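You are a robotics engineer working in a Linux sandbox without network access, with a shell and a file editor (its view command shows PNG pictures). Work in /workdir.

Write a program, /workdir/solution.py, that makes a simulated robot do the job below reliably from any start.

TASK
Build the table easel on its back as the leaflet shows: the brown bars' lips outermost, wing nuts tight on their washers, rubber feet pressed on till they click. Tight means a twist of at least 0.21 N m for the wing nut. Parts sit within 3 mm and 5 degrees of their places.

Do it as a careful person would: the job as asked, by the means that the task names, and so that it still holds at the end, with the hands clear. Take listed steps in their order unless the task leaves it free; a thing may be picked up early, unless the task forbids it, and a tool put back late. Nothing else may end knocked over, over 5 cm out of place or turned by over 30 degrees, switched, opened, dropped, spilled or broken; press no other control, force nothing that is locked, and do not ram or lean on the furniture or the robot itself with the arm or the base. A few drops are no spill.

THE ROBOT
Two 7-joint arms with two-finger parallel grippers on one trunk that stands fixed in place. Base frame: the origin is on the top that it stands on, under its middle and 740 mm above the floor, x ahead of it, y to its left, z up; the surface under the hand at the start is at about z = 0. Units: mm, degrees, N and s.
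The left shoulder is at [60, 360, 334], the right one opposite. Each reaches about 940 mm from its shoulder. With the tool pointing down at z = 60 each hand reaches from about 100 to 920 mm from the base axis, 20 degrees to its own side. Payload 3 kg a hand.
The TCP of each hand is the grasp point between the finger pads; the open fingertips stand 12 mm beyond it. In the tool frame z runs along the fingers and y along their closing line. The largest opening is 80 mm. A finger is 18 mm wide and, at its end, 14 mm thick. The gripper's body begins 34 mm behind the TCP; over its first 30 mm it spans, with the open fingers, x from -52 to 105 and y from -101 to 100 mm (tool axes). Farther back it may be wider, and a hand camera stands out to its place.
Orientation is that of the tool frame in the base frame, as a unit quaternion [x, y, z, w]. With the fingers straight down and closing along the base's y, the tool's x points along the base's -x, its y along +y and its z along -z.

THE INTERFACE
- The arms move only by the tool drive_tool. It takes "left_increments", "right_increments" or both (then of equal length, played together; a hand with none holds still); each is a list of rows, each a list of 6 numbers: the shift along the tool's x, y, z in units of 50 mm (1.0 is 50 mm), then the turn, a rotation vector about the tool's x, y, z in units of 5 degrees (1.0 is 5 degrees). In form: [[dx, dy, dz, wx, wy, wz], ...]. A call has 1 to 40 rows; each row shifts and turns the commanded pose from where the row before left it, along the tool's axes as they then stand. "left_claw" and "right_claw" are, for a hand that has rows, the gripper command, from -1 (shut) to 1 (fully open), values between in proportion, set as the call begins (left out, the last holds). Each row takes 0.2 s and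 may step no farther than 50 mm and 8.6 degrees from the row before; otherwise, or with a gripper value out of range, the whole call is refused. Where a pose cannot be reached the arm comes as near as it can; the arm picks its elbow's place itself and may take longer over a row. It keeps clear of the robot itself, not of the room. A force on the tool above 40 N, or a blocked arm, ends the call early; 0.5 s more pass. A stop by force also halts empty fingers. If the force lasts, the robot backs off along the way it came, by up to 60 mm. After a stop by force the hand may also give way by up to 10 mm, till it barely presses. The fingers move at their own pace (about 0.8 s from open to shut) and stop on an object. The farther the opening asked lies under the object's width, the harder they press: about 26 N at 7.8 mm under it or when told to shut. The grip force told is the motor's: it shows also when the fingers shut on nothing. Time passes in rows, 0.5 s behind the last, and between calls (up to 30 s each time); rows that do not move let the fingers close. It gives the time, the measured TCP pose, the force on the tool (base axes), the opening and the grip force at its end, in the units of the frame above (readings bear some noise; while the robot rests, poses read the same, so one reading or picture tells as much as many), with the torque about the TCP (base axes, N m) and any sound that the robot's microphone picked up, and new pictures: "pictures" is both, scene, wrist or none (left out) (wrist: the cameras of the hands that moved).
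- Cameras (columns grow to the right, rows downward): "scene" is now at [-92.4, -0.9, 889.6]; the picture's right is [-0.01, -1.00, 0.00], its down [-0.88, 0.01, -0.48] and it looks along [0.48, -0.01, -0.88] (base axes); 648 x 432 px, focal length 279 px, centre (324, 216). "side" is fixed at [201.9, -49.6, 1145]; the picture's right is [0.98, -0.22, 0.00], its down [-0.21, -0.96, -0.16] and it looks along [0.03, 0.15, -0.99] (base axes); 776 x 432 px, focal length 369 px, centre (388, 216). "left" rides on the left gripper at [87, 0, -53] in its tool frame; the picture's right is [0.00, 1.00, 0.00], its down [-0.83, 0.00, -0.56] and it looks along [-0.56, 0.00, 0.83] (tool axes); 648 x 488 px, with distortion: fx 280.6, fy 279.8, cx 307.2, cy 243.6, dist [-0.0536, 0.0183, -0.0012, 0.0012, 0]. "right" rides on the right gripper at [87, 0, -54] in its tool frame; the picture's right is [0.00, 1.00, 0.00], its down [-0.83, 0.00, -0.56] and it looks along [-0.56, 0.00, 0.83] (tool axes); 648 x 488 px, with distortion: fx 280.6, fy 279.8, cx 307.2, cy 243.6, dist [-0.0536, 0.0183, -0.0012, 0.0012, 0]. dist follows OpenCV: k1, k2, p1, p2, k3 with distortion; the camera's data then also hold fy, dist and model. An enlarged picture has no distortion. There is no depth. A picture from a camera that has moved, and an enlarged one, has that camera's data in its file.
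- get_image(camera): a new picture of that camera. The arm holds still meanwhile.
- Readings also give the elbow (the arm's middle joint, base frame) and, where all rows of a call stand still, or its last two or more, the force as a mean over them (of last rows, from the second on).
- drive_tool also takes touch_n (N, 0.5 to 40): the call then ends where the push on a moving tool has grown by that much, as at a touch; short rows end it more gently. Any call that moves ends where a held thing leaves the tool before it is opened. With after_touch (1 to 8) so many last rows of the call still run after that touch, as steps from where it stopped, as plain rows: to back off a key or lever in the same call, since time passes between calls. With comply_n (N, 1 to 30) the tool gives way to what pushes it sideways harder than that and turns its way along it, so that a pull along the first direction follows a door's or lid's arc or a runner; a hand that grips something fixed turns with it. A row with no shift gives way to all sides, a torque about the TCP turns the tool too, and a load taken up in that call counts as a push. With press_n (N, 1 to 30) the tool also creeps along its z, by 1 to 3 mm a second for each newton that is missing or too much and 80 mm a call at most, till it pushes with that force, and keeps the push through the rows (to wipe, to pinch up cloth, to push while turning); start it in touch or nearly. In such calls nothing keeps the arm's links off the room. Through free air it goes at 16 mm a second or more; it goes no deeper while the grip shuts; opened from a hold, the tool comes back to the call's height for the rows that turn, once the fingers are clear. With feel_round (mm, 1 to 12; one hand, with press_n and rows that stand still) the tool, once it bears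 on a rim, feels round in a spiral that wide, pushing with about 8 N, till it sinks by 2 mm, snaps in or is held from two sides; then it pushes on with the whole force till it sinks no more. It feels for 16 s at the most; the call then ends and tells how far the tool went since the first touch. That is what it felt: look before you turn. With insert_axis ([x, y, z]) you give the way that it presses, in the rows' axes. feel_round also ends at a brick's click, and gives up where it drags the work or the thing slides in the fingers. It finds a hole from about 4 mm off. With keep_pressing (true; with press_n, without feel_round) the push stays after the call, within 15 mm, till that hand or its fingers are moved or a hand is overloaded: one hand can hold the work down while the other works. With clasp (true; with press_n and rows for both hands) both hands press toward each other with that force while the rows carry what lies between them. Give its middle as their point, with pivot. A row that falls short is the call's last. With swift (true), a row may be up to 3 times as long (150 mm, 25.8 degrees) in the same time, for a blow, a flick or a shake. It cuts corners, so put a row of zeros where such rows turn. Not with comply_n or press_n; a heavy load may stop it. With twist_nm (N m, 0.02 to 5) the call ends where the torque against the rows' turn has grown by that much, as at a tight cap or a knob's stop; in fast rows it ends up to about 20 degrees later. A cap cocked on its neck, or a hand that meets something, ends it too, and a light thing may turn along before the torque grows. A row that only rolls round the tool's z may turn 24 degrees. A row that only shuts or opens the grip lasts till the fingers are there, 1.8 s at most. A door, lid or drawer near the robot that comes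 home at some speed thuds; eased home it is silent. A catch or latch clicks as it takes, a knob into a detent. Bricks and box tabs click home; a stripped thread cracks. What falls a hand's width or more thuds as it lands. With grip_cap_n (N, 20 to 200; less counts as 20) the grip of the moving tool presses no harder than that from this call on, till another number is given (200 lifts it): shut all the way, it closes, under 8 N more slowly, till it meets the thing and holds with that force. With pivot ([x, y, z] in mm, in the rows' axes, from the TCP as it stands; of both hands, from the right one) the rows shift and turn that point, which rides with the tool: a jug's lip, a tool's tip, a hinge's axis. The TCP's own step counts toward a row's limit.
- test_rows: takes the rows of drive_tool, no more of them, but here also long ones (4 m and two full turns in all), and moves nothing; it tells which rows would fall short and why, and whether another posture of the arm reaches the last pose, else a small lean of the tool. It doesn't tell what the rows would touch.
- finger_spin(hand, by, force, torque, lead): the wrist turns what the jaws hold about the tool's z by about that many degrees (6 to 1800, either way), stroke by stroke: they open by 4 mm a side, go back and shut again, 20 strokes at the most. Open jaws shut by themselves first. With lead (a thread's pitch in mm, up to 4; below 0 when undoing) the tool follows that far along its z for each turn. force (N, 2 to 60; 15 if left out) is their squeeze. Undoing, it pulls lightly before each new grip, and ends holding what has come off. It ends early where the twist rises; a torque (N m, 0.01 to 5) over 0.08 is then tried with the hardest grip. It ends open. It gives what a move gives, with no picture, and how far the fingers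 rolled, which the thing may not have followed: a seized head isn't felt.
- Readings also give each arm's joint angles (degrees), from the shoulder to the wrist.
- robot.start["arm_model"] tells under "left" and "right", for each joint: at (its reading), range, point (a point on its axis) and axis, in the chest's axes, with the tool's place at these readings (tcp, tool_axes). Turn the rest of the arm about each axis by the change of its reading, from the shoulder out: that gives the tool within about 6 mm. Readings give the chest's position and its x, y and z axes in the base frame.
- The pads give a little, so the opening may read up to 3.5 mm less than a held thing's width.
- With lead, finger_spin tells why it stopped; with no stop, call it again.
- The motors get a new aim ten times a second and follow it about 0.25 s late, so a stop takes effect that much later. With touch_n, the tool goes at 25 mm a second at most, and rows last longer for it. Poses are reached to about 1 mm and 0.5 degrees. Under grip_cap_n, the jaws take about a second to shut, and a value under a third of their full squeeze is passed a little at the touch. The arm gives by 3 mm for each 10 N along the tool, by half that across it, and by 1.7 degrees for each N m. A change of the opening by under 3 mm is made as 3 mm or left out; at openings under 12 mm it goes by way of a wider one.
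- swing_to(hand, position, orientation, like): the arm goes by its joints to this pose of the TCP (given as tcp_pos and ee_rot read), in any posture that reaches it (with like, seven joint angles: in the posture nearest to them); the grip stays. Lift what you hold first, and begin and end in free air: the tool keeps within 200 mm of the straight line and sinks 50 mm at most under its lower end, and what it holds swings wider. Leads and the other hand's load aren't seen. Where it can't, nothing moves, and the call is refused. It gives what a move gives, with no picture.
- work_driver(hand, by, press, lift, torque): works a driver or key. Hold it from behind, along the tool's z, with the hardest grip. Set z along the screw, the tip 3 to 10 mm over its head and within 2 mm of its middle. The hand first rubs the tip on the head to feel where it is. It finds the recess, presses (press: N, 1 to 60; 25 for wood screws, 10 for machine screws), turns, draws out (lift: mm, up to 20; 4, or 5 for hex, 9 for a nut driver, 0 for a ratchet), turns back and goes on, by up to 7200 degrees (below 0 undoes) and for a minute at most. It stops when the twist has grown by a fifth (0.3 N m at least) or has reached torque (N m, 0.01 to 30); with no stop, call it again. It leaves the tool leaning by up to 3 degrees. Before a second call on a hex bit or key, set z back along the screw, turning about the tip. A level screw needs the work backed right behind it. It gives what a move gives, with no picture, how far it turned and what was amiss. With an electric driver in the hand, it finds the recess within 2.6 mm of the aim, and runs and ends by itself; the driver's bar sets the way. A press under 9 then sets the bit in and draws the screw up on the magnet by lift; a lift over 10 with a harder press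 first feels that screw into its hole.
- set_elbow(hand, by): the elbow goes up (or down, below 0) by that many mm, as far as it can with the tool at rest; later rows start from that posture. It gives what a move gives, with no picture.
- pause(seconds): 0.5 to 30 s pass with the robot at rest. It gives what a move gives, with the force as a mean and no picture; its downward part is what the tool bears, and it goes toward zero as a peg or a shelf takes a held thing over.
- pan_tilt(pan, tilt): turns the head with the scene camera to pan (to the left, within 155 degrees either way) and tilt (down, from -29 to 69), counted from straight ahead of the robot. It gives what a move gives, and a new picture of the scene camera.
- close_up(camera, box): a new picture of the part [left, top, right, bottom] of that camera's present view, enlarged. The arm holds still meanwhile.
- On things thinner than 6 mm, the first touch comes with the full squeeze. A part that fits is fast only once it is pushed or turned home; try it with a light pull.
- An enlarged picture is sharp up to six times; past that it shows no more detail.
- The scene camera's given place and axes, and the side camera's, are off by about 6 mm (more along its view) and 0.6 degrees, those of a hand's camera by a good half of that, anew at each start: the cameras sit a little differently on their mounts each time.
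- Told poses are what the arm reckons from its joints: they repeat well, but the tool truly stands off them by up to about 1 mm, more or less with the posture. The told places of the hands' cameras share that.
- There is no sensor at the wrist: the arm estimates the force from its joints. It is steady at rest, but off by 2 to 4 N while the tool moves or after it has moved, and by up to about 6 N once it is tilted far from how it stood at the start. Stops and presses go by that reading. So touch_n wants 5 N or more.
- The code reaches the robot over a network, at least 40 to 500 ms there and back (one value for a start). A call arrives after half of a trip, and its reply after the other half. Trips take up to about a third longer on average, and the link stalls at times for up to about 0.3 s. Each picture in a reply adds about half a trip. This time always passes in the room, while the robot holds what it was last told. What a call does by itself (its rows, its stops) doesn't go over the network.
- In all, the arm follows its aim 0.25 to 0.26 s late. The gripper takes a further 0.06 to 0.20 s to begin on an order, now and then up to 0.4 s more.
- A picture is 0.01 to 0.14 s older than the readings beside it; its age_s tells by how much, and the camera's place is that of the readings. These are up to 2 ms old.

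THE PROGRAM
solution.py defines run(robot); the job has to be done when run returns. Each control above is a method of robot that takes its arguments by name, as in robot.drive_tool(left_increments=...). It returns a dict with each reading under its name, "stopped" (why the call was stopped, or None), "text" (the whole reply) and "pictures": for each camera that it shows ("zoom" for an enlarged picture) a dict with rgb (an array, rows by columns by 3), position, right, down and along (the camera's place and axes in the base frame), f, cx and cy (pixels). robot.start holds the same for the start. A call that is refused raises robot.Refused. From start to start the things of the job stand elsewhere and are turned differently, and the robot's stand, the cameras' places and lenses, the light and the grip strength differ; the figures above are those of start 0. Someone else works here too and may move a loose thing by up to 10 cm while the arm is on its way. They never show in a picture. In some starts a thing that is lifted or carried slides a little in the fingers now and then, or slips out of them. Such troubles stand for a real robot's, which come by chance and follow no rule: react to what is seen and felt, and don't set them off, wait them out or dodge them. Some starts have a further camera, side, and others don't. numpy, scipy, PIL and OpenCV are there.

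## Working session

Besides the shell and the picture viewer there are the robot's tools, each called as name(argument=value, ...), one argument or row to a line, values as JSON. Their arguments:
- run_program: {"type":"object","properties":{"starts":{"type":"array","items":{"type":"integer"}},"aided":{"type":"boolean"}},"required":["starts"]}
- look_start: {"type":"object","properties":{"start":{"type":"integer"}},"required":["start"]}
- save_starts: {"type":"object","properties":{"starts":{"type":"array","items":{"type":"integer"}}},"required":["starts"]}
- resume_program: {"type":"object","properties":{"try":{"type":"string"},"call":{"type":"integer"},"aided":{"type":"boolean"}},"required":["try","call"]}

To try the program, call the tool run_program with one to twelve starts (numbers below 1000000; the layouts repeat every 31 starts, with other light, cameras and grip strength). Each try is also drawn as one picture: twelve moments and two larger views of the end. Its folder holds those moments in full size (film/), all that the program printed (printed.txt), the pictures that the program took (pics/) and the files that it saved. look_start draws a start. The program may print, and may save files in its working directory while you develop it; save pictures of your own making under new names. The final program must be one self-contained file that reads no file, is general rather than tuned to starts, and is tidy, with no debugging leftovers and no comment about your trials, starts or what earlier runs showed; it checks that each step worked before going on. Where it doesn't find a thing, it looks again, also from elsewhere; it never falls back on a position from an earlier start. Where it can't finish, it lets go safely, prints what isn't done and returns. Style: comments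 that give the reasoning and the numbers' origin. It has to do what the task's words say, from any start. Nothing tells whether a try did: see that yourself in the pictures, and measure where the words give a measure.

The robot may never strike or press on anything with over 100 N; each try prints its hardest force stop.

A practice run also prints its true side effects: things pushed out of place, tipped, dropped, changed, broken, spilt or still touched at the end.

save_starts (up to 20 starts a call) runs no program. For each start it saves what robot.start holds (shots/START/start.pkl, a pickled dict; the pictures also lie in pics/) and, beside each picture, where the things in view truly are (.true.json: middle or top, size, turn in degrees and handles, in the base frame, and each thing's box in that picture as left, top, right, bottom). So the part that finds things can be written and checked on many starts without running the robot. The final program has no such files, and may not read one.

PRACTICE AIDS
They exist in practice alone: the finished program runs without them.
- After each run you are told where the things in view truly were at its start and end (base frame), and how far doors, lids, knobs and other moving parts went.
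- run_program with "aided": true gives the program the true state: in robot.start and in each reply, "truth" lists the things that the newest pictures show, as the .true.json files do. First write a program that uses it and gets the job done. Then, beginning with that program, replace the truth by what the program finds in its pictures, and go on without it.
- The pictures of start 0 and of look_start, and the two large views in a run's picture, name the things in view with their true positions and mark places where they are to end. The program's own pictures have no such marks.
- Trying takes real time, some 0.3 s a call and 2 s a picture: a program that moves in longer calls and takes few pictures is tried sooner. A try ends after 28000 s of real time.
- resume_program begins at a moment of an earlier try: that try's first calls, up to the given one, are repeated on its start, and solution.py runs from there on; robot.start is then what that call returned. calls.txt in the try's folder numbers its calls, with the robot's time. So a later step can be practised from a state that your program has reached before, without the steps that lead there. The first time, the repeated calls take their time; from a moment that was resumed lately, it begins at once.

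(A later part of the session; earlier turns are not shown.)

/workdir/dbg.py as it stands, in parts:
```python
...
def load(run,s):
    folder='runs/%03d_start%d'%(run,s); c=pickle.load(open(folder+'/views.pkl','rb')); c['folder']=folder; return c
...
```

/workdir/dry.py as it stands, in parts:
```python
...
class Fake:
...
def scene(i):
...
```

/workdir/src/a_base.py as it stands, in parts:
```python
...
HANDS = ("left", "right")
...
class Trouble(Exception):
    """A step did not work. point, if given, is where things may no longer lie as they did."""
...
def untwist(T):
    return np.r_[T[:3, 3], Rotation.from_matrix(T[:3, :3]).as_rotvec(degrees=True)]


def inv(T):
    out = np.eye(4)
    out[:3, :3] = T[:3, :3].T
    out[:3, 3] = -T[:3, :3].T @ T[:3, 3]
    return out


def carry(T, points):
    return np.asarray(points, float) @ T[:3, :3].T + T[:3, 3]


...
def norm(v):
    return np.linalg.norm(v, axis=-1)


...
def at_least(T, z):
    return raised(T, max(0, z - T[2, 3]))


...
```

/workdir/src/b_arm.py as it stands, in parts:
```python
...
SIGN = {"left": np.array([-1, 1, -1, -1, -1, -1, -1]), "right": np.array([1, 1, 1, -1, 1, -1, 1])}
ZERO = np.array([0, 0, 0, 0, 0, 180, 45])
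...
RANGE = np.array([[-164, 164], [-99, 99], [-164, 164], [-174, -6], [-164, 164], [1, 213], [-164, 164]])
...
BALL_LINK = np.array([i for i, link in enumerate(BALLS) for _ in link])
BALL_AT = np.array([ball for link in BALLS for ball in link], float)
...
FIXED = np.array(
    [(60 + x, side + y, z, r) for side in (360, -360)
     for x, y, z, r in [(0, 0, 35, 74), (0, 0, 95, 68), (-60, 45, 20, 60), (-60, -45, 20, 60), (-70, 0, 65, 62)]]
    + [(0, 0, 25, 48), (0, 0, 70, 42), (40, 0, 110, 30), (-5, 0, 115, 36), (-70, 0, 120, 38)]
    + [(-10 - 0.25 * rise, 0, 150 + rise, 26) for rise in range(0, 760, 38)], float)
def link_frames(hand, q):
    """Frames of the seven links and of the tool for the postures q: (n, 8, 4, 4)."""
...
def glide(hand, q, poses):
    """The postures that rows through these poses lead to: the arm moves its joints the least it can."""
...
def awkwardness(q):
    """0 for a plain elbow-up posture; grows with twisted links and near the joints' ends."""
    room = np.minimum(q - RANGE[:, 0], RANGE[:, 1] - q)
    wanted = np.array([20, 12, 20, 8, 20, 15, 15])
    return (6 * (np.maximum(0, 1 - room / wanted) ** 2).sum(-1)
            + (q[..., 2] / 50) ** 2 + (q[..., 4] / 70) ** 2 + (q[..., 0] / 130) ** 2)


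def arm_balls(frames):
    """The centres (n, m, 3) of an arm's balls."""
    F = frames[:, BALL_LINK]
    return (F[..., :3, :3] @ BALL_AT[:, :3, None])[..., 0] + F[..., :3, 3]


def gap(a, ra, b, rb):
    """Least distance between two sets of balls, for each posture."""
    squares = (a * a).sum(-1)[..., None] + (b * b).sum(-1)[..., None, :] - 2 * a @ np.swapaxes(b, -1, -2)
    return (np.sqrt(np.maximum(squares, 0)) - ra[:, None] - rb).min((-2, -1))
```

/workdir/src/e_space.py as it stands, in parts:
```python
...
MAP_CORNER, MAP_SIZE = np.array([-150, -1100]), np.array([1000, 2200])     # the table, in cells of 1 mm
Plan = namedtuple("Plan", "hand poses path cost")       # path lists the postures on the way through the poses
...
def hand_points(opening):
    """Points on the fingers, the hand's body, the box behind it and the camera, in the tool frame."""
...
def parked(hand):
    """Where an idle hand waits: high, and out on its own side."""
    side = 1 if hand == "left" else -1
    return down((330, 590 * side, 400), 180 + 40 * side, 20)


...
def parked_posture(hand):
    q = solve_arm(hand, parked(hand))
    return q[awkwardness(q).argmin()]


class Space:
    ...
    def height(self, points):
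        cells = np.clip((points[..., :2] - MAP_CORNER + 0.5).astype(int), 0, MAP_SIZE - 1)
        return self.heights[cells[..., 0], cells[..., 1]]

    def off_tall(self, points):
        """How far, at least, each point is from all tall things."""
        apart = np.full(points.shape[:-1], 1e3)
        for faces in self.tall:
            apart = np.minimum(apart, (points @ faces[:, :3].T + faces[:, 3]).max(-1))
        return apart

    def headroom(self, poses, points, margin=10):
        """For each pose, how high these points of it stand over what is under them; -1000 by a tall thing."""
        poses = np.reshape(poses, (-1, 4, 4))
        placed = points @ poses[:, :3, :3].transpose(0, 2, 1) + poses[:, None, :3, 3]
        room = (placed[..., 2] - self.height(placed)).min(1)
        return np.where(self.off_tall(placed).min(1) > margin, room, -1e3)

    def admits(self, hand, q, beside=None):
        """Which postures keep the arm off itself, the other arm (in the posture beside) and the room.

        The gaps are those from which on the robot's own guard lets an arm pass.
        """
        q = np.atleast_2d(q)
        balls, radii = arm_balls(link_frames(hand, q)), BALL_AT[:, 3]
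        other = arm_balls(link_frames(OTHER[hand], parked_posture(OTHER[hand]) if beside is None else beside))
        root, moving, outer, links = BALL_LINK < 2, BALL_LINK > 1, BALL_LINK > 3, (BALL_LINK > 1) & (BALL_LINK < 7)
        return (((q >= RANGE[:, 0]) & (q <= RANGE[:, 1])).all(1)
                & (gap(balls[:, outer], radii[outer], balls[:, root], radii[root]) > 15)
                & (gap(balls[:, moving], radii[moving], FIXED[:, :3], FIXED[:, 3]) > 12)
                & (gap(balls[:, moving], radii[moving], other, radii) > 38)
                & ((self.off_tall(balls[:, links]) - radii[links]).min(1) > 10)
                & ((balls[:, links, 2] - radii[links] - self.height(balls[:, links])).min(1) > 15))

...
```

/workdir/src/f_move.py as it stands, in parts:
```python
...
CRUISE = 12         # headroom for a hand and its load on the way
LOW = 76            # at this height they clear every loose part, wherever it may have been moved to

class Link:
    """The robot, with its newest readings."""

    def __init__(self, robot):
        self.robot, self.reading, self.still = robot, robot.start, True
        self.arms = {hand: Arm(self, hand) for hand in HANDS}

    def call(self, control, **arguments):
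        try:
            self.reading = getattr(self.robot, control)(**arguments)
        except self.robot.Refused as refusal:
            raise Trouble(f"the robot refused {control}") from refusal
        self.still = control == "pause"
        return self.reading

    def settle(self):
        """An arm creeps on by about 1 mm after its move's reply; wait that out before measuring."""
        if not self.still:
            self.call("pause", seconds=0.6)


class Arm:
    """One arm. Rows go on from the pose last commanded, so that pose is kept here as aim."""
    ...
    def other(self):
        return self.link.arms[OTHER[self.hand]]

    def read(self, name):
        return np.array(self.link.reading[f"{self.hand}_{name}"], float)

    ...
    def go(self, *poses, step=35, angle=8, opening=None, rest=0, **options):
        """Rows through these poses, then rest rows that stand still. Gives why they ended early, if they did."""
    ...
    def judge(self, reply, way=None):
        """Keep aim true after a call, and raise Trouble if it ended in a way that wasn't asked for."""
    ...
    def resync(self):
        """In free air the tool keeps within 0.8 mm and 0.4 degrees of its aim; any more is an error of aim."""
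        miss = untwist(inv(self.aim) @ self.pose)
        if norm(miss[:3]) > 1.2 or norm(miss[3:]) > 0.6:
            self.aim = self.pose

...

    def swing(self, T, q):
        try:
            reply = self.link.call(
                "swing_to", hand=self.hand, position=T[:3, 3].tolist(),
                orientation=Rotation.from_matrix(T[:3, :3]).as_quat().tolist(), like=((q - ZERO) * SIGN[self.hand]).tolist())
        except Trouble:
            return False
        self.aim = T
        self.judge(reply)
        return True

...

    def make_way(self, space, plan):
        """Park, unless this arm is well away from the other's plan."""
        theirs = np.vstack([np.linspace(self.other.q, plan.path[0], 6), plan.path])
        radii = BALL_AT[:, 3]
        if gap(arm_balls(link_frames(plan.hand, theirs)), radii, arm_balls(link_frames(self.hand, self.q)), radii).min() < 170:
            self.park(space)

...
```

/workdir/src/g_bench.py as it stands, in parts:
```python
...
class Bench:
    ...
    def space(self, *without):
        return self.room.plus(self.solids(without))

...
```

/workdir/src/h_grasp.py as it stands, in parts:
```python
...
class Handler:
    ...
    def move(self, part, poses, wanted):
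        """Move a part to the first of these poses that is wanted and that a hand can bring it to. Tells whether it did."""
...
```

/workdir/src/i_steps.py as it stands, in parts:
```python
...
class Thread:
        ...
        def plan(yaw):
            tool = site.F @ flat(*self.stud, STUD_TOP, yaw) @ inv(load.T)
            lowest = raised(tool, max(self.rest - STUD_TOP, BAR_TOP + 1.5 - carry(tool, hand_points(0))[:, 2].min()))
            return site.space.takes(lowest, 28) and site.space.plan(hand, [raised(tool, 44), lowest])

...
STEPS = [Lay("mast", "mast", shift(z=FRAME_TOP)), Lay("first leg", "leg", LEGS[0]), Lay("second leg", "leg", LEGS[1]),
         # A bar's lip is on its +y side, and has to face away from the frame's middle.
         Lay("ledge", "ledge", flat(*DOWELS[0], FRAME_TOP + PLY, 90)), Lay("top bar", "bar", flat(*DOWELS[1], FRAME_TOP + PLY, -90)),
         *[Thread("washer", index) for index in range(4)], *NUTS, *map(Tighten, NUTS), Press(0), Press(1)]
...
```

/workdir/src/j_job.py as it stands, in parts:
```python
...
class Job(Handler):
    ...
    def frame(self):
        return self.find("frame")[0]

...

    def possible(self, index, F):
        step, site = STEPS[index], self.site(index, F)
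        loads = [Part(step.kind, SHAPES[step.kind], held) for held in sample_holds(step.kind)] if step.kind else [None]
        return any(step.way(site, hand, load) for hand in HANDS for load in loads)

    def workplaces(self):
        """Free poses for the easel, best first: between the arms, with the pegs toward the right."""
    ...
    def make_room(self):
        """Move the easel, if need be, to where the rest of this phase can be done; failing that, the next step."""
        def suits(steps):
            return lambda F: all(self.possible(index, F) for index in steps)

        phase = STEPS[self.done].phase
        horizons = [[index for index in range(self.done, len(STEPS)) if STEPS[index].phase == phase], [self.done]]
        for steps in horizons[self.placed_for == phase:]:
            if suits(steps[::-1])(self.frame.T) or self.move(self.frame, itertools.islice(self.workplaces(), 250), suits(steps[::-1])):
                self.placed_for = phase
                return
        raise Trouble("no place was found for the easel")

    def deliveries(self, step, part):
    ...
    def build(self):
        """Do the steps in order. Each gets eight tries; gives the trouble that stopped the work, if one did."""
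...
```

```bash
cd /workdir && cat > t2.py <<'E'
from dry import *
import sys
i=int(sys.argv[1]); WHY=[]
_c=Arm.clear
def clear(self,space,path,headroom,margin=10):
    ok=_c(self,space,path,headroom,margin)
    if not ok:
        a=space.admits(self.hand,path,self.other.q); poses=link_frames(self.hand,path)[:,7]
        pts=hand_points(10*int(np.ceil(self.opening/10)))
        if not a.all():
            q=path[np.argmin(a)][None]; b=arm_balls(link_frames(self.hand,q)); R=BALL_AT[:,3]; o=arm_balls(link_frames(self.other.hand,self.other.q)); mv=BALL_LINK>1; L=(BALL_LINK>1)&(BALL_LINK<7)
            why='range' if ((q<RANGE[:,0])|(q>RANGE[:,1])).any() else 'self%.0f fix%.0f other%.0f tall%.0f low%.0f'%(gap(b[:,BALL_LINK>3],R[BALL_LINK>3],b[:,BALL_LINK<2],R[BALL_LINK<2])[0],gap(b[:,mv],R[mv],FIXED[:,:3],FIXED[:,3])[0],gap(b[:,mv],R[mv],o,R)[0],(space.off_tall(b[:,L])-R[L]).min(),(b[:,L,2]-R[L]-space.height(b[:,L])).min())
        else: why='hand%.0f'%space.headroom(poses,pts,margin).min()+(' load%.0f'%space.headroom(poses,carry(self.load.T,self.load.shape.cloud),margin).min() if self.load else '')
        WHY.append('%s z%.0f h%d %s'%(sys._getframe(1).f_code.co_name[3:],poses[-1][2,3],headroom,why))
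    return ok
Arm.clear=clear
_t=Arm.travel
def travel(self,space,plan):
    WHY.clear(); a=self.aim; q=self.q
    try: return _t(self,space,plan)
    except Trouble as e: print(e,self.hand,a[:3,3],q.round(),'->',plan.poses[0][:3,3],plan.path[0].round(),self.load and self.load.kind); print(' | '.join(WHY[:int(sys.argv[2])])); sys.exit()
Arm.travel=travel
r=Fake(); job=Job(r); job.bench.parts,job.bench.room=scene(i); job.bench.table=np.ones(MAP_SIZE,np.uint8); job.bench.survey=lambda: None
job.build()
E
for i in 0 1 4 7 21; do python t2.py $i 22 | cut -c1-900; done
```

```text
the right arm found no way right [ 330. -590.  400.] [ -69.  -26.   24. -130.    7.   86.   36.] -> [395.03 340.13 114.  ] [ 60.  58.   7. -61.  -6. 119. 123.] None
rows z112 h12 self169 fix7 other136 tall154 low264 | rows z113 h12 self169 fix11 other141 tall152 low270 | rows z114 h12 self183 fix325 other511 tall4 low336 | rows z112 h12 self169 fix7 other136 tall154 low264 | rows z113 h12 self169 fix11 other141 tall152 low270 | rows z114 h12 self183 fix325 other511 tall4 low336 | rows z158 h12 self170 fix7 other149 tall166 low299 | rows z158 h12 self169 fix11 other141 tall152 low270 | rows z160 h12 self183 fix325 other511 tall4 low336 | rows z238 h12 self172 fix11 other136 tall187 low361 | rows z114 h-99 self202 fix59 other27 tall147 low242 | rows z240 h12 self183 fix325 other511 tall4 low336 | rows z327 h12 self184 fix12 other101 tall210 low395 | rows z114 h-99 self202 fix58 other27 tall148 low246 | rows z329 h12 self183 fix325 other511 tall4 low336 | rows z396 h12 range | rows z396 h12 range | rows z405 h12 self187 fix325 other507 tall4 low337 | s
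the right arm found no way right [296.4  -48.83  76.  ] [  11.   11.   36. -156.  -24.  164.  121.] -> [322.68 290.    86.  ] [ 62.  45.   7. -90.  -7. 134. 147.] mast
rows z111 h-99 range | rows z166 h-99 range | rows z140 h-99 range | rows z86 h-99 range | rows z198 h-99 range | rows z171 h-99 range | rows z114 h-99 range | swing z150 h-99 self194 fix107 other35 tall223 low163 | swing z220 h-99 self194 fix107 other35 tall223 low163 | swing z330 h-99 self194 fix107 other35 tall223 low163 | swing z400 h-99 self194 fix107 other35 tall223 low163 | rows z396 h12 range | rows z396 h12 range | rows z86 h12 self182 fix318 other417 tall10 low324 | rows z396 h12 range | rows z396 h12 range | rows z105 h12 self182 fix318 other417 tall10 low324 | rows z396 h12 range | rows z396 h12 range | rows z160 h12 self182 fix318 other417 tall10 low324 | rows z86 h-99 self196 fix34 other22 tall276 low289 | rows z86 h-99 self196 fix45 other24 tall277 low290
the right arm found no way right [201.3  201.72 123.85] [  48.   25.   25. -124.   19.  149.  130.] -> [ 168. -650.   78.] [ -34.   -0.  -32. -173.    7.  172.  -39.] None
rows z106 h12 range | rows z108 h12 range | rows z78 h12 self130 fix314 other447 tall8 low177 | rows z116 h12 range | rows z108 h12 range | rows z105 h12 hand-1000 | rows z159 h12 range | rows z159 h12 range | rows z160 h12 hand-1000 | rows z238 h12 self162 fix179 other17 tall306 low285 | rows z238 h12 self162 fix179 other17 tall306 low285 | rows z240 h12 self162 fix179 other17 tall306 low285 | rows z329 h12 self8 fix188 other474 tall381 low272 | rows z329 h12 range | rows z330 h-99 self160 fix147 other35 tall287 low227 | rows z399 h12 range | rows z399 h12 range | rows z400 h-99 self160 fix144 other37 tall285 low224 | swing z396 h-99 range | swing z220 h-99 self160 fix157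 other28 tall291 low241 | swing z330 h-99 self160 fix147 other35 tall287 low227 | swing z400 h-99 self160 fix144 other37 tall285 low224
the left arm found no way left [284.42 528.01  76.  ] [  25.    0.    9. -165.   19.  146.   59.] -> [275.98 185.18  88.35] [  -0.   -2.  -30. -165.  137.  176.   76.] mast
rows z78 h12 range | rows z88 h12 hand53 load-1000 | rows z105 h12 range | rows z105 h12 hand75 load-1000 | rows z160 h12 range | rows z160 h12 range | rows z240 h12 range | rows z240 h12 range | rows z330 h12 range | rows z330 h12 range | rows z400 h12 range | rows z400 h12 range | swing z136 h45 hand108 load-1000 | swing z204 h-99 range | swing z205 h-99 range | swing z212 h-99 range | rows z243 h12 range | rows z273 h12 range | rows z89 h12 hand-1000 load-1000 | rows z243 h12 range | rows z273 h12 range | rows z105 h12 hand-1000 load-1000
the left arm found no way left [330. 590. 400.] [  22.  -24.   16. -130.    5.   87.   40.] -> [439.9 195.  105. ] [  24.    8.  -44. -154.   16.  158.  160.] None
rows z114 h12 range | rows z105 h12 range | rows z114 h12 range | rows z105 h12 range | rows z160 h12 range | rows z160 h12 range | rows z240 h12 range | rows z240 h12 range | rows z330 h12 range | rows z330 h12 range | rows z400 h12 range | rows z400 h12 range | swing z123 h-99 range | swing z127 h-99 range | swing z126 h-99 range | swing z127 h-99 range | rows z114 h12 range | rows z105 h12 range | rows z114 h12 range | rows z105 h12 range | rows z160 h12 range | rows z160 h12 range
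```

```bash
cd /workdir && python - <<'E'
def sub(p,*pairs):
    s=open(p).read()
    for a,b in pairs:
        assert s.count(a)==1,(p,a,s.count(a))
        s=s.replace(a,b)
    open(p,'w').write(s)
sub('src/b_arm.py',('''grows with twisted links and near the joints' ends."""''','''grows with twisted links, a long reach and near the joints' ends."""'''),
('''    return (6 * (np.maximum(0, 1 - room / wanted) ** 2).sum(-1)
''','''    return (6 * (np.maximum(0, 1 - room / wanted) ** 2).sum(-1) + (np.maximum(0, q[..., 3] + 95) / 25) ** 2
'''))
sub('src/e_space.py',
('''    def admits(self, hand, q, beside=None):''','''    def admits(self, hand, q, beside=None, slack=0):'''),
('''        The gaps are those from which on the robot's own guard lets an arm pass.
''','''        The gaps are those from which on the robot's own guard lets an arm pass, less slack.
'''),
("radii[root]) > 15)","radii[root]) > 15 - slack)"),("FIXED[:, 3]) > 12)","FIXED[:, 3]) > 12 - slack)"),("other, radii) > 38)","other, radii) > 38 - slack)"),
("radii[links]).min(1) > 10)","radii[links]).min(1) > 12 - slack)"),("links])).min(1) > 15))","links])).min(1) > 15 - slack))"))
s=open('src/f_move.py').read()
a=s.index('    def swing(self'); b=s.index('    def make_way(')
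s=s[:a]+'''    def swing(self, q):
        """Go to a posture by the joints, in stages so short that the robot has no cause to leave the straight way."""
        for stage in joint_line(self.q, q, 40):
            T = link_frames(self.hand, stage)[0, 7]
            reply = self.link.call(
                "swing_to", hand=self.hand, position=T[:3, 3].tolist(),
                orientation=Rotation.from_matrix(T[:3, :3]).as_quat().tolist(), like=((stage - ZERO) * SIGN[self.hand]).tolist())
            self.aim = T
            self.judge(reply)

    def clear(self, space, path, headroom):
        """Whether the arm, its hand and its load are clear in all these postures."""
        if not space.admits(self.hand, path, self.other.q, 4).all():
            return False
        poses, points = link_frames(self.hand, path)[:, 7], hand_points(10 * int(np.ceil(self.opening / 10)))
        if self.load is not None:
            cloud = carry(self.load.T, self.load.shape.cloud[::1 + len(self.load.shape.cloud) // 200])
            points = np.vstack([points, cloud])
            if headroom > 0:
                robot = np.vstack([FIXED, np.c_[arm_balls(link_frames(self.other.hand, self.other.q))[0], BALL_AT[:, 3]]])
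                placed = np.array([carry(T, cloud[::2]) for T in poses])
                apart = [gap(p, np.zeros(p.shape[1]), robot[:, :3], robot[:, 3]).min() for p in (placed, placed[:1], placed[-1:])]
                if apart[0] < min(10, min(apart[1:]) - 2):      # a part may well have lain against a plinth
                    return False
        return space.headroom(poses, points, 5).min() > headroom

    def can_follow(self, space, q, plan):
        path = glide(self.hand, q, plan.poses[1:])
        return space.admits(self.hand, path, self.other.q).all() and awkwardness(path).max() < plan.cost + 1

    def by_rows(self, space, plan):
        """Poses for a low way up, across and down to the plan's first pose, if rows can get there."""
        start, goal = self.aim, plan.poses[0]
        arc = link_frames(self.hand, np.linspace(self.q, plan.path[0], 9)[1:-1])[:, 7]
        line = arc.copy()
        line[:, :3, 3] = np.linspace(start[:3, 3], goal[:3, 3], 9)[1:-1]
        ways = ([[]] if norm(untwist(inv(start) @ goal)[3:]) < 150 else []) + [line, arc]
        for level, way in itertools.product((LOW, 105, 160, 240, 330, 400), ways):
            across = [at_least(T, level) for T in (*way, goal)]
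            up = glide(self.hand, self.q, [at_least(start, level)])
            over = glide(self.hand, up[-1], across)
            if awkwardness(over).max() < max(plan.cost, awkwardness(self.q)) + 3 and self.clear(space, over, CRUISE):
                last = glide(self.hand, over[-1], [goal])
                if self.clear(space, np.vstack([up, last]), -99) and self.can_follow(space, last[-1], plan):
                    poses = [at_least(start, level)] + across + [goal]
                    return [B for A, B in zip([start] + poses, poses) if abs(A - B).max() > 1e-6]
        return None

    def by_joints(self, space, goal):
        """Postures that lead to the posture goal, with up to two drawn at random on the way; or None."""
        def link(a, b):
            path = joint_line(a, b, 3)
            high = link_frames(self.hand, path)[:, 7, 2, 3].min() > LOW - 10
            return high and (len(path) < 3 or self.clear(space, path[1:-1], CRUISE - 4))

        start = self.q
        if link(start, goal):
            return [goal]
        from_start, to_goal = [], []
        for spread in np.linspace(10, 45, 400):
            via = start + CHANCE.random() * (goal - start) + CHANCE.normal(0, spread, 7)
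            if awkwardness(via) > 12 or not self.clear(space, via[None], CRUISE):
                continue
            leaves, arrives = link(start, via), link(via, goal)
            if leaves and arrives:
                return [via, goal]
            for first, second in [(via, end) for end in to_goal[-6:] if leaves] + [(end, via) for end in from_start[-6:] if arrives]:
                if link(first, second):
                    return [first, second, goal]
            from_start += [via] * leaves
            to_goal += [via] * arrives
        return None

    def travel(self, space, plan):
        """Bring the tool to the plan's first pose, in a posture from which the rest of it can follow."""
        if not self.other.anchored:
            self.other.make_way(space, plan)
        if not self.try_travel(space, plan):
            if not self.other.anchored:
                self.other.park(space)
            if not self.try_travel(space, plan):
                raise Trouble(f"the {self.hand} arm found no way")

    def try_travel(self, space, plan):
        poses = self.by_rows(space, plan)
        if poses is not None:
            self.go(*poses)
            self.resync()
            return True
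        postures = self.by_joints(space, plan.path[0])
        for q in postures or ():
            self.swing(q)
        return postures is not None

    def park(self, space):
        plan = Plan(self.hand, [parked(self.hand)], parked_posture(self.hand)[None], 0.5)
        if norm((self.aim - plan.poses[0])[:3, 3]) > 5 and not self.try_travel(space, plan):
            raise Trouble(f"the {self.hand} arm could not draw back")

'''+s[b:]
s=s.replace('''

class Link:''','''CHANCE = np.random.default_rng(0)


def joint_line(a, b, step):
    """Postures on the straight way from a to b, b included, no farther apart than step."""
    return np.linspace(a, b, int(abs(b - a).max() / step) + 2)[1:]


class Link:''',1)
open('src/f_move.py','w').write(s)
sub('src/j_job.py',
('''    def possible(self, index, F):
''','''    def possible(self, index, F, limit):
        """Whether a step can be done with the easel at F, in postures no more awkward than limit."""
'''),
('''        return any(step.way(site, hand, load) for hand in HANDS for load in loads)
''','''        ways = (step.way(site, hand, load) for hand in HANDS for load in loads)
        return any(max(plan.cost for plan in way if plan) < limit for way in ways if way)
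'''),
('''        def suits(steps):
            return lambda F: all(self.possible(index, F) for index in steps)

        phase = STEPS[self.done].phase
        horizons = [[index for index in range(self.done, len(STEPS)) if STEPS[index].phase == phase], [self.done]]
        for steps in horizons[self.placed_for == phase:]:
            if suits(steps[::-1])(self.frame.T) or self.move(self.frame, itertools.islice(self.workplaces(), 250), suits(steps[::-1])):
''','''        phase = STEPS[self.done].phase
        rest = [index for index in range(self.done, len(STEPS)) if STEPS[index].phase == phase]
        for steps, limit in [(rest, 2.5), (rest, 5), (rest[:1], 9)][2 * (self.placed_for == phase):]:
            def suits(F):
                return all(self.possible(index, F, limit) for index in reversed(steps))

            if suits(self.frame.T) or self.move(self.frame, itertools.islice(self.workplaces(), 200), suits):
'''))
E
(timeout 550 python dry.py $(seq 0 2 30) > d0.txt & timeout 550 python dry.py $(seq 1 2 30) > d1.txt; wait) 2>&1; cat d0.txt d1.txt | sort -n | python -c "
import sys,re
for l in sys.stdin: print(re.sub(r'( ?[lr!]* ?<[^>]*>)\1+',r'\1*',l.strip()).replace('\'','')[:330])"
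```

```text
~~~~~~~~~~~~~~^^
~~~~~~~~~^^
~~~~~~~~~^^
~~~~~~~~~^^
~~~~~~~~~^^
~~~~~~~~~^^
~~~~~~~~~^^
~~~~~~~~~^^
~~~~~~~~~^^
~~~~~~~~~^^
~~~~~~~~~^^
~~~~~~~~~^^
~~~~~~~~~^^
~~~~~~~~~^^
~~~~~~~~~^^
~~~~~~~~~^^
~~~~~~~~~^^
~~~~~~~~~^^
~~~~~~~~~^^
~~~~~~~~~^^
~~~~~~~~~^^
~~~~~~~~~^^
~~~~~~~~~^^
~~~~~~~~~^^
arm.travel(job.bench.space(),way.plan)
arm.travel(job.bench.space(),way.plan)
arm.travel(job.bench.space(),way.plan)
arm.travel(job.bench.space(),way.plan)
arm.travel(job.bench.space(),way.plan)
arm.travel(job.bench.space(),way.plan)
arm.travel(job.bench.space(),way.plan)
arm.travel(job.bench.space(),way.plan)
arm.travel(job.bench.space(),way.plan)
arm.travel(job.bench.space(),way.plan)
arm.travel(job.bench.space(),way.plan)
arm.travel(job.bench.space(),way.plan)
try: tr=job.build(); job.stand_back()
try: tr=job.build(); job.stand_back()
try: tr=job.build(); job.stand_back()
try: tr=job.build(); job.stand_back()
try: tr=job.build(); job.stand_back()
try: tr=job.build(); job.stand_back()
try: tr=job.build(); job.stand_back()
try: tr=job.build(); job.stand_back()
try: tr=job.build(); job.stand_back()
try: tr=job.build(); job.stand_back()
try: tr=job.build(); job.stand_back()
try: tr=job.build(); job.stand_back()
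try: tr=job.build(); job.stand_back()
try: tr=job.build(); job.stand_back()
try: tr=job.build(); job.stand_back()
try: tr=job.build(); job.stand_back()
try: tr=job.build(); job.stand_back()
try: tr=job.build(); job.stand_back()
try: tr=job.build(); job.stand_back()
try: tr=job.build(); job.stand_back()
try: tr=job.build(); job.stand_back()
try: tr=job.build(); job.stand_back()
try: tr=job.build(); job.stand_back()
try: tr=job.build(); job.stand_back()
~~~~~~~~~~^^^^^^^^^^^^^^^^^^^^^^^^^^^^
~~~~~~~~~~^^^^^^^^^^^^^^^^^^^^^^^^^^^^
~~~~~~~~~~^^^^^^^^^^^^^^^^^^^^^^^^^^^^
~~~~~~~~~~^^^^^^^^^^^^^^^^^^^^^^^^^^^^
~~~~~~~~~~^^^^^^^^^^^^^^^^^^^^^^^^^^^^
~~~~~~~~~~^^^^^^^^^^^^^^^^^^^^^^^^^^^^
~~~~~~~~~~^^^^^^^^^^^^^^^^^^^^^^^^^^^^
~~~~~~~~~~^^^^^^^^^^^^^^^^^^^^^^^^^^^^
~~~~~~~~~~^^^^^^^^^^^^^^^^^^^^^^^^^^^^
~~~~~~~~~~^^^^^^^^^^^^^^^^^^^^^^^^^^^^
~~~~~~~~~~^^^^^^^^^^^^^^^^^^^^^^^^^^^^
~~~~~~~~~~^^^^^^^^^^^^^^^^^^^^^^^^^^^^
File "/workdir/dry.py", line 35, in simple
File "/workdir/dry.py", line 35, in simple
File "/workdir/dry.py", line 35, in simple
File "/workdir/dry.py", line 35, in simple
File "/workdir/dry.py", line 35, in simple
File "/workdir/dry.py", line 35, in simple
File "/workdir/dry.py", line 35, in simple
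File "/workdir/dry.py", line 35, in simple
File "/workdir/dry.py", line 35, in simple
File "/workdir/dry.py", line 35, in simple
File "/workdir/dry.py", line 35, in simple
File "/workdir/dry.py", line 35, in simple
File "/workdir/dry.py", line 65, in <module>
File "/workdir/dry.py", line 65, in <module>
File "/workdir/dry.py", line 65, in <module>
File "/workdir/dry.py", line 65, in <module>
File "/workdir/dry.py", line 65, in <module>
File "/workdir/dry.py", line 65, in <module>
File "/workdir/dry.py", line 65, in <module>
File "/workdir/dry.py", line 65, in <module>
File "/workdir/dry.py", line 65, in <module>
File "/workdir/dry.py", line 65, in <module>
File "/workdir/dry.py", line 65, in <module>
File "/workdir/dry.py", line 65, in <module>
File "/workdir/dry.py", line 65, in <module>
File "/workdir/dry.py", line 65, in <module>
File "/workdir/dry.py", line 65, in <module>
File "/workdir/dry.py", line 65, in <module>
File "/workdir/dry.py", line 65, in <module>
File "/workdir/dry.py", line 65, in <module>
File "/workdir/dry.py", line 65, in <module>
File "/workdir/dry.py", line 65, in <module>
File "/workdir/dry.py", line 65, in <module>
File "/workdir/dry.py", line 65, in <module>
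File "/workdir/dry.py", line 65, in <module>
File "/workdir/dry.py", line 65, in <module>
File "<string>", line 1016, in by_joints
File "<string>", line 1016, in by_joints
File "<string>", line 1016, in by_joints
File "<string>", line 1016, in by_joints
File "<string>", line 1016, in by_joints
File "<string>", line 1016, in by_joints
File "<string>", line 1016, in by_joints
File "<string>", line 1016, in by_joints
File "<string>", line 1016, in by_joints
File "<string>", line 1016, in by_joints
File "<string>", line 1016, in by_joints
File "<string>", line 1016, in by_joints
File "<string>", line 1016, in by_joints
File "<string>", line 1016, in by_joints
File "<string>", line 1016, in by_joints
File "<string>", line 1016, in by_joints
File "<string>", line 1016, in by_joints
File "<string>", line 1017, in by_joints
File "<string>", line 1017, in by_joints
File "<string>", line 1017, in by_joints
File "<string>", line 1017, in by_joints
File "<string>", line 1017, in by_joints
File "<string>", line 1017, in by_joints
File "<string>", line 1017, in by_joints
File "<string>", line 1023, in travel
File "<string>", line 1024, in travel
File "<string>", line 1024, in travel
File "<string>", line 1024, in travel
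File "<string>", line 1024, in travel
File "<string>", line 1024, in travel
File "<string>", line 1024, in travel
File "<string>", line 1024, in travel
File "<string>", line 1024, in travel
File "<string>", line 1024, in travel
File "<string>", line 1024, in travel
File "<string>", line 1024, in travel
File "<string>", line 1024, in travel
File "<string>", line 1024, in travel
File "<string>", line 1024, in travel
File "<string>", line 1024, in travel
File "<string>", line 1024, in travel
File "<string>", line 1024, in travel
File "<string>", line 1024, in travel
File "<string>", line 1024, in travel
File "<string>", line 1024, in travel
File "<string>", line 1024, in travel
File "<string>", line 1024, in travel
File "<string>", line 1036, in try_travel
File "<string>", line 1036, in try_travel
File "<string>", line 1036, in try_travel
File "<string>", line 1036, in try_travel
File "<string>", line 1036, in try_travel
File "<string>", line 1036, in try_travel
File "<string>", line 1036, in try_travel
File "<string>", line 1036, in try_travel
File "<string>", line 1036, in try_travel
File "<string>", line 1036, in try_travel
File "<string>", line 1036, in try_travel
File "<string>", line 1036, in try_travel
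File "<string>", line 1036, in try_travel
File "<string>", line 1036, in try_travel
File "<string>", line 1036, in try_travel
File "<string>", line 1036, in try_travel
File "<string>", line 1036, in try_travel
File "<string>", line 1036, in try_travel
File "<string>", line 1036, in try_travel
File "<string>", line 1036, in try_travel
File "<string>", line 1036, in try_travel
File "<string>", line 1036, in try_travel
File "<string>", line 1036, in try_travel
File "<string>", line 1036, in try_travel
File "<string>", line 1043, in park
File "<string>", line 1043, in park
File "<string>", line 1051, in make_way
File "<string>", line 1428, in take
File "<string>", line 1428, in take
File "<string>", line 1428, in take
File "<string>", line 1428, in take
File "<string>", line 1428, in take
File "<string>", line 1428, in take
File "<string>", line 1428, in take
File "<string>", line 1428, in take
File "<string>", line 1428, in take
File "<string>", line 1461, in set_down
File "<string>", line 1461, in set_down
File "<string>", line 1494, in move
File "<string>", line 1494, in move
File "<string>", line 1494, in move
File "<string>", line 1495, in move
File "<string>", line 1495, in move
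File "<string>", line 1919, in make_room
File "<string>", line 1919, in make_room
File "<string>", line 1919, in make_room
File "<string>", line 1919, in make_room
File "<string>", line 1919, in make_room
File "<string>", line 1946, in fetch
File "<string>", line 1946, in fetch
File "<string>", line 1946, in fetch
File "<string>", line 1946, in fetch
File "<string>", line 1946, in fetch
File "<string>", line 1946, in fetch
File "<string>", line 1968, in do
File "<string>", line 1968, in do
File "<string>", line 1968, in do
File "<string>", line 1968, in do
File "<string>", line 1968, in do
File "<string>", line 1970, in do
File "<string>", line 1970, in do
File "<string>", line 1970, in do
File "<string>", line 1970, in do
File "<string>", line 1970, in do
File "<string>", line 1970, in do
File "<string>", line 1974, in do
File "<string>", line 1974, in do
File "<string>", line 1974, in do
File "<string>", line 1974, in do
File "<string>", line 1974, in do
File "<string>", line 1974, in do
File "<string>", line 1974, in do
File "<string>", line 1974, in do
File "<string>", line 1974, in do
File "<string>", line 1974, in do
File "<string>", line 1974, in do
File "<string>", line 1974, in do
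File "<string>", line 1988, in build
File "<string>", line 1988, in build
File "<string>", line 1988, in build
File "<string>", line 1988, in build
File "<string>", line 1988, in build
File "<string>", line 1988, in build
File "<string>", line 1988, in build
File "<string>", line 1988, in build
File "<string>", line 1988, in build
File "<string>", line 1988, in build
File "<string>", line 1988, in build
File "<string>", line 1988, in build
File "<string>", line 1988, in build
File "<string>", line 1988, in build
File "<string>", line 1988, in build
File "<string>", line 1988, in build
File "<string>", line 1988, in build
File "<string>", line 1988, in build
File "<string>", line 1988, in build
File "<string>", line 1988, in build
File "<string>", line 1988, in build
File "<string>", line 1988, in build
File "<string>", line 1988, in build
File "<string>", line 1996, in <lambda>
File "<string>", line 1998, in stand_back
cpu 0 {rows: 10, swing: 4} l!
cpu 0 {rows: 19, swing: 0} ? l!
cpu 0 {rows: 26, swing: 0} l!
cpu 0 {rows: 27, swing: 0} l!
cpu 0 {rows: 40, swing: 0} [frame l 430,120,90]
cpu 1 {rows: 0, swing: 0} ? ? ? ? [frame l 220,80,180]
cpu 1 {rows: 0, swing: 0} [frame l 340,240,180]
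cpu 1 {rows: 0, swing: 0} [frame l 430,120,90]
cpu 1 {rows: 124, swing: 0} [frame l 310,-200,119] l l
cpu 1 {rows: 128, swing: 0} ? l l l
cpu 1 {rows: 166, swing: 0} [frame r 310,160,90] l r
cpu 1 {rows: 171, swing: 0} ? ? [frame r 310,120,90] l r
cpu 1 {rows: 180, swing: 10} l r l l
cpu 1 {rows: 184, swing: 5} l l l r
cpu 1 {rows: 196, swing: 4} [frame l 430,120,90] l r r r
cpu 1 {rows: 201, swing: 0} [frame r 310,160,90] l l l
cpu 1 {rows: 220, swing: 7} [frame l 310,160,59] l r l
cpu 1 {rows: 241, swing: 7} [frame l 310,40,119] l r l r
cpu 1 {rows: 349, swing: 9} [frame r 310,200,29] l r l r r
cpu 1 {rows: 42, swing: 0} [frame r 430,160,90]
cpu 14 {rows: 429, swing: 3} l l l r r [frame l 370,280,59] r! r!
cpu 5 {rows: 572, swing: 0} [frame l 280,160,90] l r l r r [frame r 310,160,0] r!
cpu 7 {rows: 682, swing: 19} [frame r 310,120,90] l l l r r [frame l 280,120,29] l! l l l! r!
cpu 9 {rows: 1305, swing: 18} [frame r 310,120,90] l r l r r [frame l 280,120,29] l! l l l r l r r! r r <the left arm fell short or met something>*
0 done 1 Traceback (most recent call last):
NOYAW 25 {name: light switch rocker, centre: [736.0, -636.0, 403.0], handles: [[737.0, -636.0, 383.0]], moves: turns, axis: [0.0, -1.0, 0.0], pivot: [737.0, -636.0, 403.0], now: 7.0, shut_open: [-7.0, 7.0], box: [516, 11, 531, 25]}
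NOYAW 25 {name: light switch rocker, centre: [736.0, -636.0, 403.0], handles: [[737.0, -636.0, 383.0]], moves: turns, axis: [0.0, -1.0, 0.0], pivot: [737.0, -636.0, 403.0], now: 7.0, shut_open: [-7.0, 7.0]}
NOYAW 25 {name: light switch rocker, centre: [736.0, -636.0, 403.0], handles: [[737.0, -636.0, 383.0]], moves: turns, axis: [0.0, -1.0, 0.0], pivot: [737.0, -636.0, 403.0], now: 7.0, shut_open: [-7.0, 7.0]}
NOYAW 25 {name: light switch rocker, centre: [736.0, -636.0, 403.0], handles: [[737.0, -636.0, 383.0]], moves: turns, axis: [0.0, -1.0, 0.0], pivot: [737.0, -636.0, 403.0], now: 7.0, shut_open: [-7.0, 7.0]}
NOYAW 25 {name: second light switch rocker, centre: [736.0, -663.0, 403.0], handles: [[737.0, -663.0, 383.0]], moves: turns, axis: [0.0, -1.0, 0.0], pivot: [737.0, -663.0, 403.0], now: 7.0, shut_open: [-7.0, 7.0], box: [523, 11, 541, 31]}
NOYAW 25 {name: second light switch rocker, centre: [736.0, -663.0, 403.0], handles: [[737.0, -663.0, 383.0]], moves: turns, axis: [0.0, -1.0, 0.0], pivot: [737.0, -663.0, 403.0], now: 7.0, shut_open: [-7.0, 7.0]}
NOYAW 25 {name: second light switch rocker, centre: [736.0, -663.0, 403.0], handles: [[737.0, -663.0, 383.0]], moves: turns, axis: [0.0, -1.0, 0.0], pivot: [737.0, -663.0, 403.0], now: 7.0, shut_open: [-7.0, 7.0]}
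NOYAW 25 {name: second light switch rocker, centre: [736.0, -663.0, 403.0], handles: [[737.0, -663.0, 383.0]], moves: turns, axis: [0.0, -1.0, 0.0], pivot: [737.0, -663.0, 403.0], now: 7.0, shut_open: [-7.0, 7.0]}
TypeError: cant multiply sequence by non-int of type numpy.bool
TypeError: cant multiply sequence by non-int of type numpy.bool
TypeError: cant multiply sequence by non-int of type numpy.bool
TypeError: cant multiply sequence by non-int of type numpy.bool
TypeError: cant multiply sequence by non-int of type numpy.bool
TypeError: cant multiply sequence by non-int of type numpy.bool
TypeError: cant multiply sequence by non-int of type numpy.bool
TypeError: cant multiply sequence by non-int of type numpy.bool
TypeError: cant multiply sequence by non-int of type numpy.bool
TypeError: cant multiply sequence by non-int of type numpy.bool
TypeError: cant multiply sequence by non-int of type numpy.bool
TypeError: cant multiply sequence by non-int of type numpy.bool
TypeError: cant multiply sequence by non-int of type numpy.bool
TypeError: cant multiply sequence by non-int of type numpy.bool
TypeError: cant multiply sequence by non-int of type numpy.bool
TypeError: cant multiply sequence by non-int of type numpy.bool
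TypeError: cant multiply sequence by non-int of type numpy.bool
TypeError: cant multiply sequence by non-int of type numpy.bool
TypeError: cant multiply sequence by non-int of type numpy.bool
TypeError: cant multiply sequence by non-int of type numpy.bool
TypeError: cant multiply sequence by non-int of type numpy.bool
TypeError: cant multiply sequence by non-int of type numpy.bool
TypeError: cant multiply sequence by non-int of type numpy.bool
TypeError: cant multiply sequence by non-int of type numpy.bool
While standing back, the left arm fell short or met something.
1 done 0 Traceback (most recent call last):
2 done 0 Traceback (most recent call last):
3 done 4 no bar could be reached cpu 2 {rows: 359, swing: 8} [frame r 310,200,29] l r l r <no bar could be reached>*
4 done 5 Traceback (most recent call last):
5 done 3 Traceback (most recent call last):
6 done 2 Traceback (most recent call last):
7 done 0 Traceback (most recent call last):
8 done 0 Traceback (most recent call last):
9 done 9 Traceback (most recent call last):
10 done 15 Traceback (most recent call last):
11 done 0 Traceback (most recent call last):
12 done 4 no bar could be reached cpu 1 {rows: 297, swing: 9} l r r l <no bar could be reached>*
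13 done 6 Traceback (most recent call last):
14 done 3 Traceback (most recent call last):
15 done 2 Traceback (most recent call last):
16 done 4 Traceback (most recent call last):
17 done 0 Traceback (most recent call last):
18 done 0 Traceback (most recent call last):
19 done 1 Traceback (most recent call last):
20 done 12 no nut could be reached cpu 7 {rows: 1006, swing: 9} [frame r 310,80,90] l r l r r [frame l 280,120,29] l! l l l r r r <no nut could be reached>*
21 done 3 Traceback (most recent call last):
22 done 4 no bar could be reached cpu 1 {rows: 379, swing: 7} r l [leg r 235,-170,0] l r <no bar could be reached>*
23 done 0 Traceback (most recent call last):
24 done 2 Traceback (most recent call last):
25 done 0 Traceback (most recent call last):
26 done 1 Traceback (most recent call last):
27 done 12 no nut is to be seen cpu 8 {rows: 968, swing: 20} [frame l 310,120,90] l r l r l [frame l 280,120,29] l! l l l r r l <the left arm fell short or met something> r <no nut is to be seen>*
28 done 4 no bar could be reached cpu 1 {rows: 258, swing: 7} l r l r <no bar could be reached>*
29 done 3 Traceback (most recent call last):
30 done 11 no nut could be reached cpu 7 {rows: 742, swing: 10} l l l r r [frame l 280,120,29] l! l l l r r <no nut could be reached>*
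```

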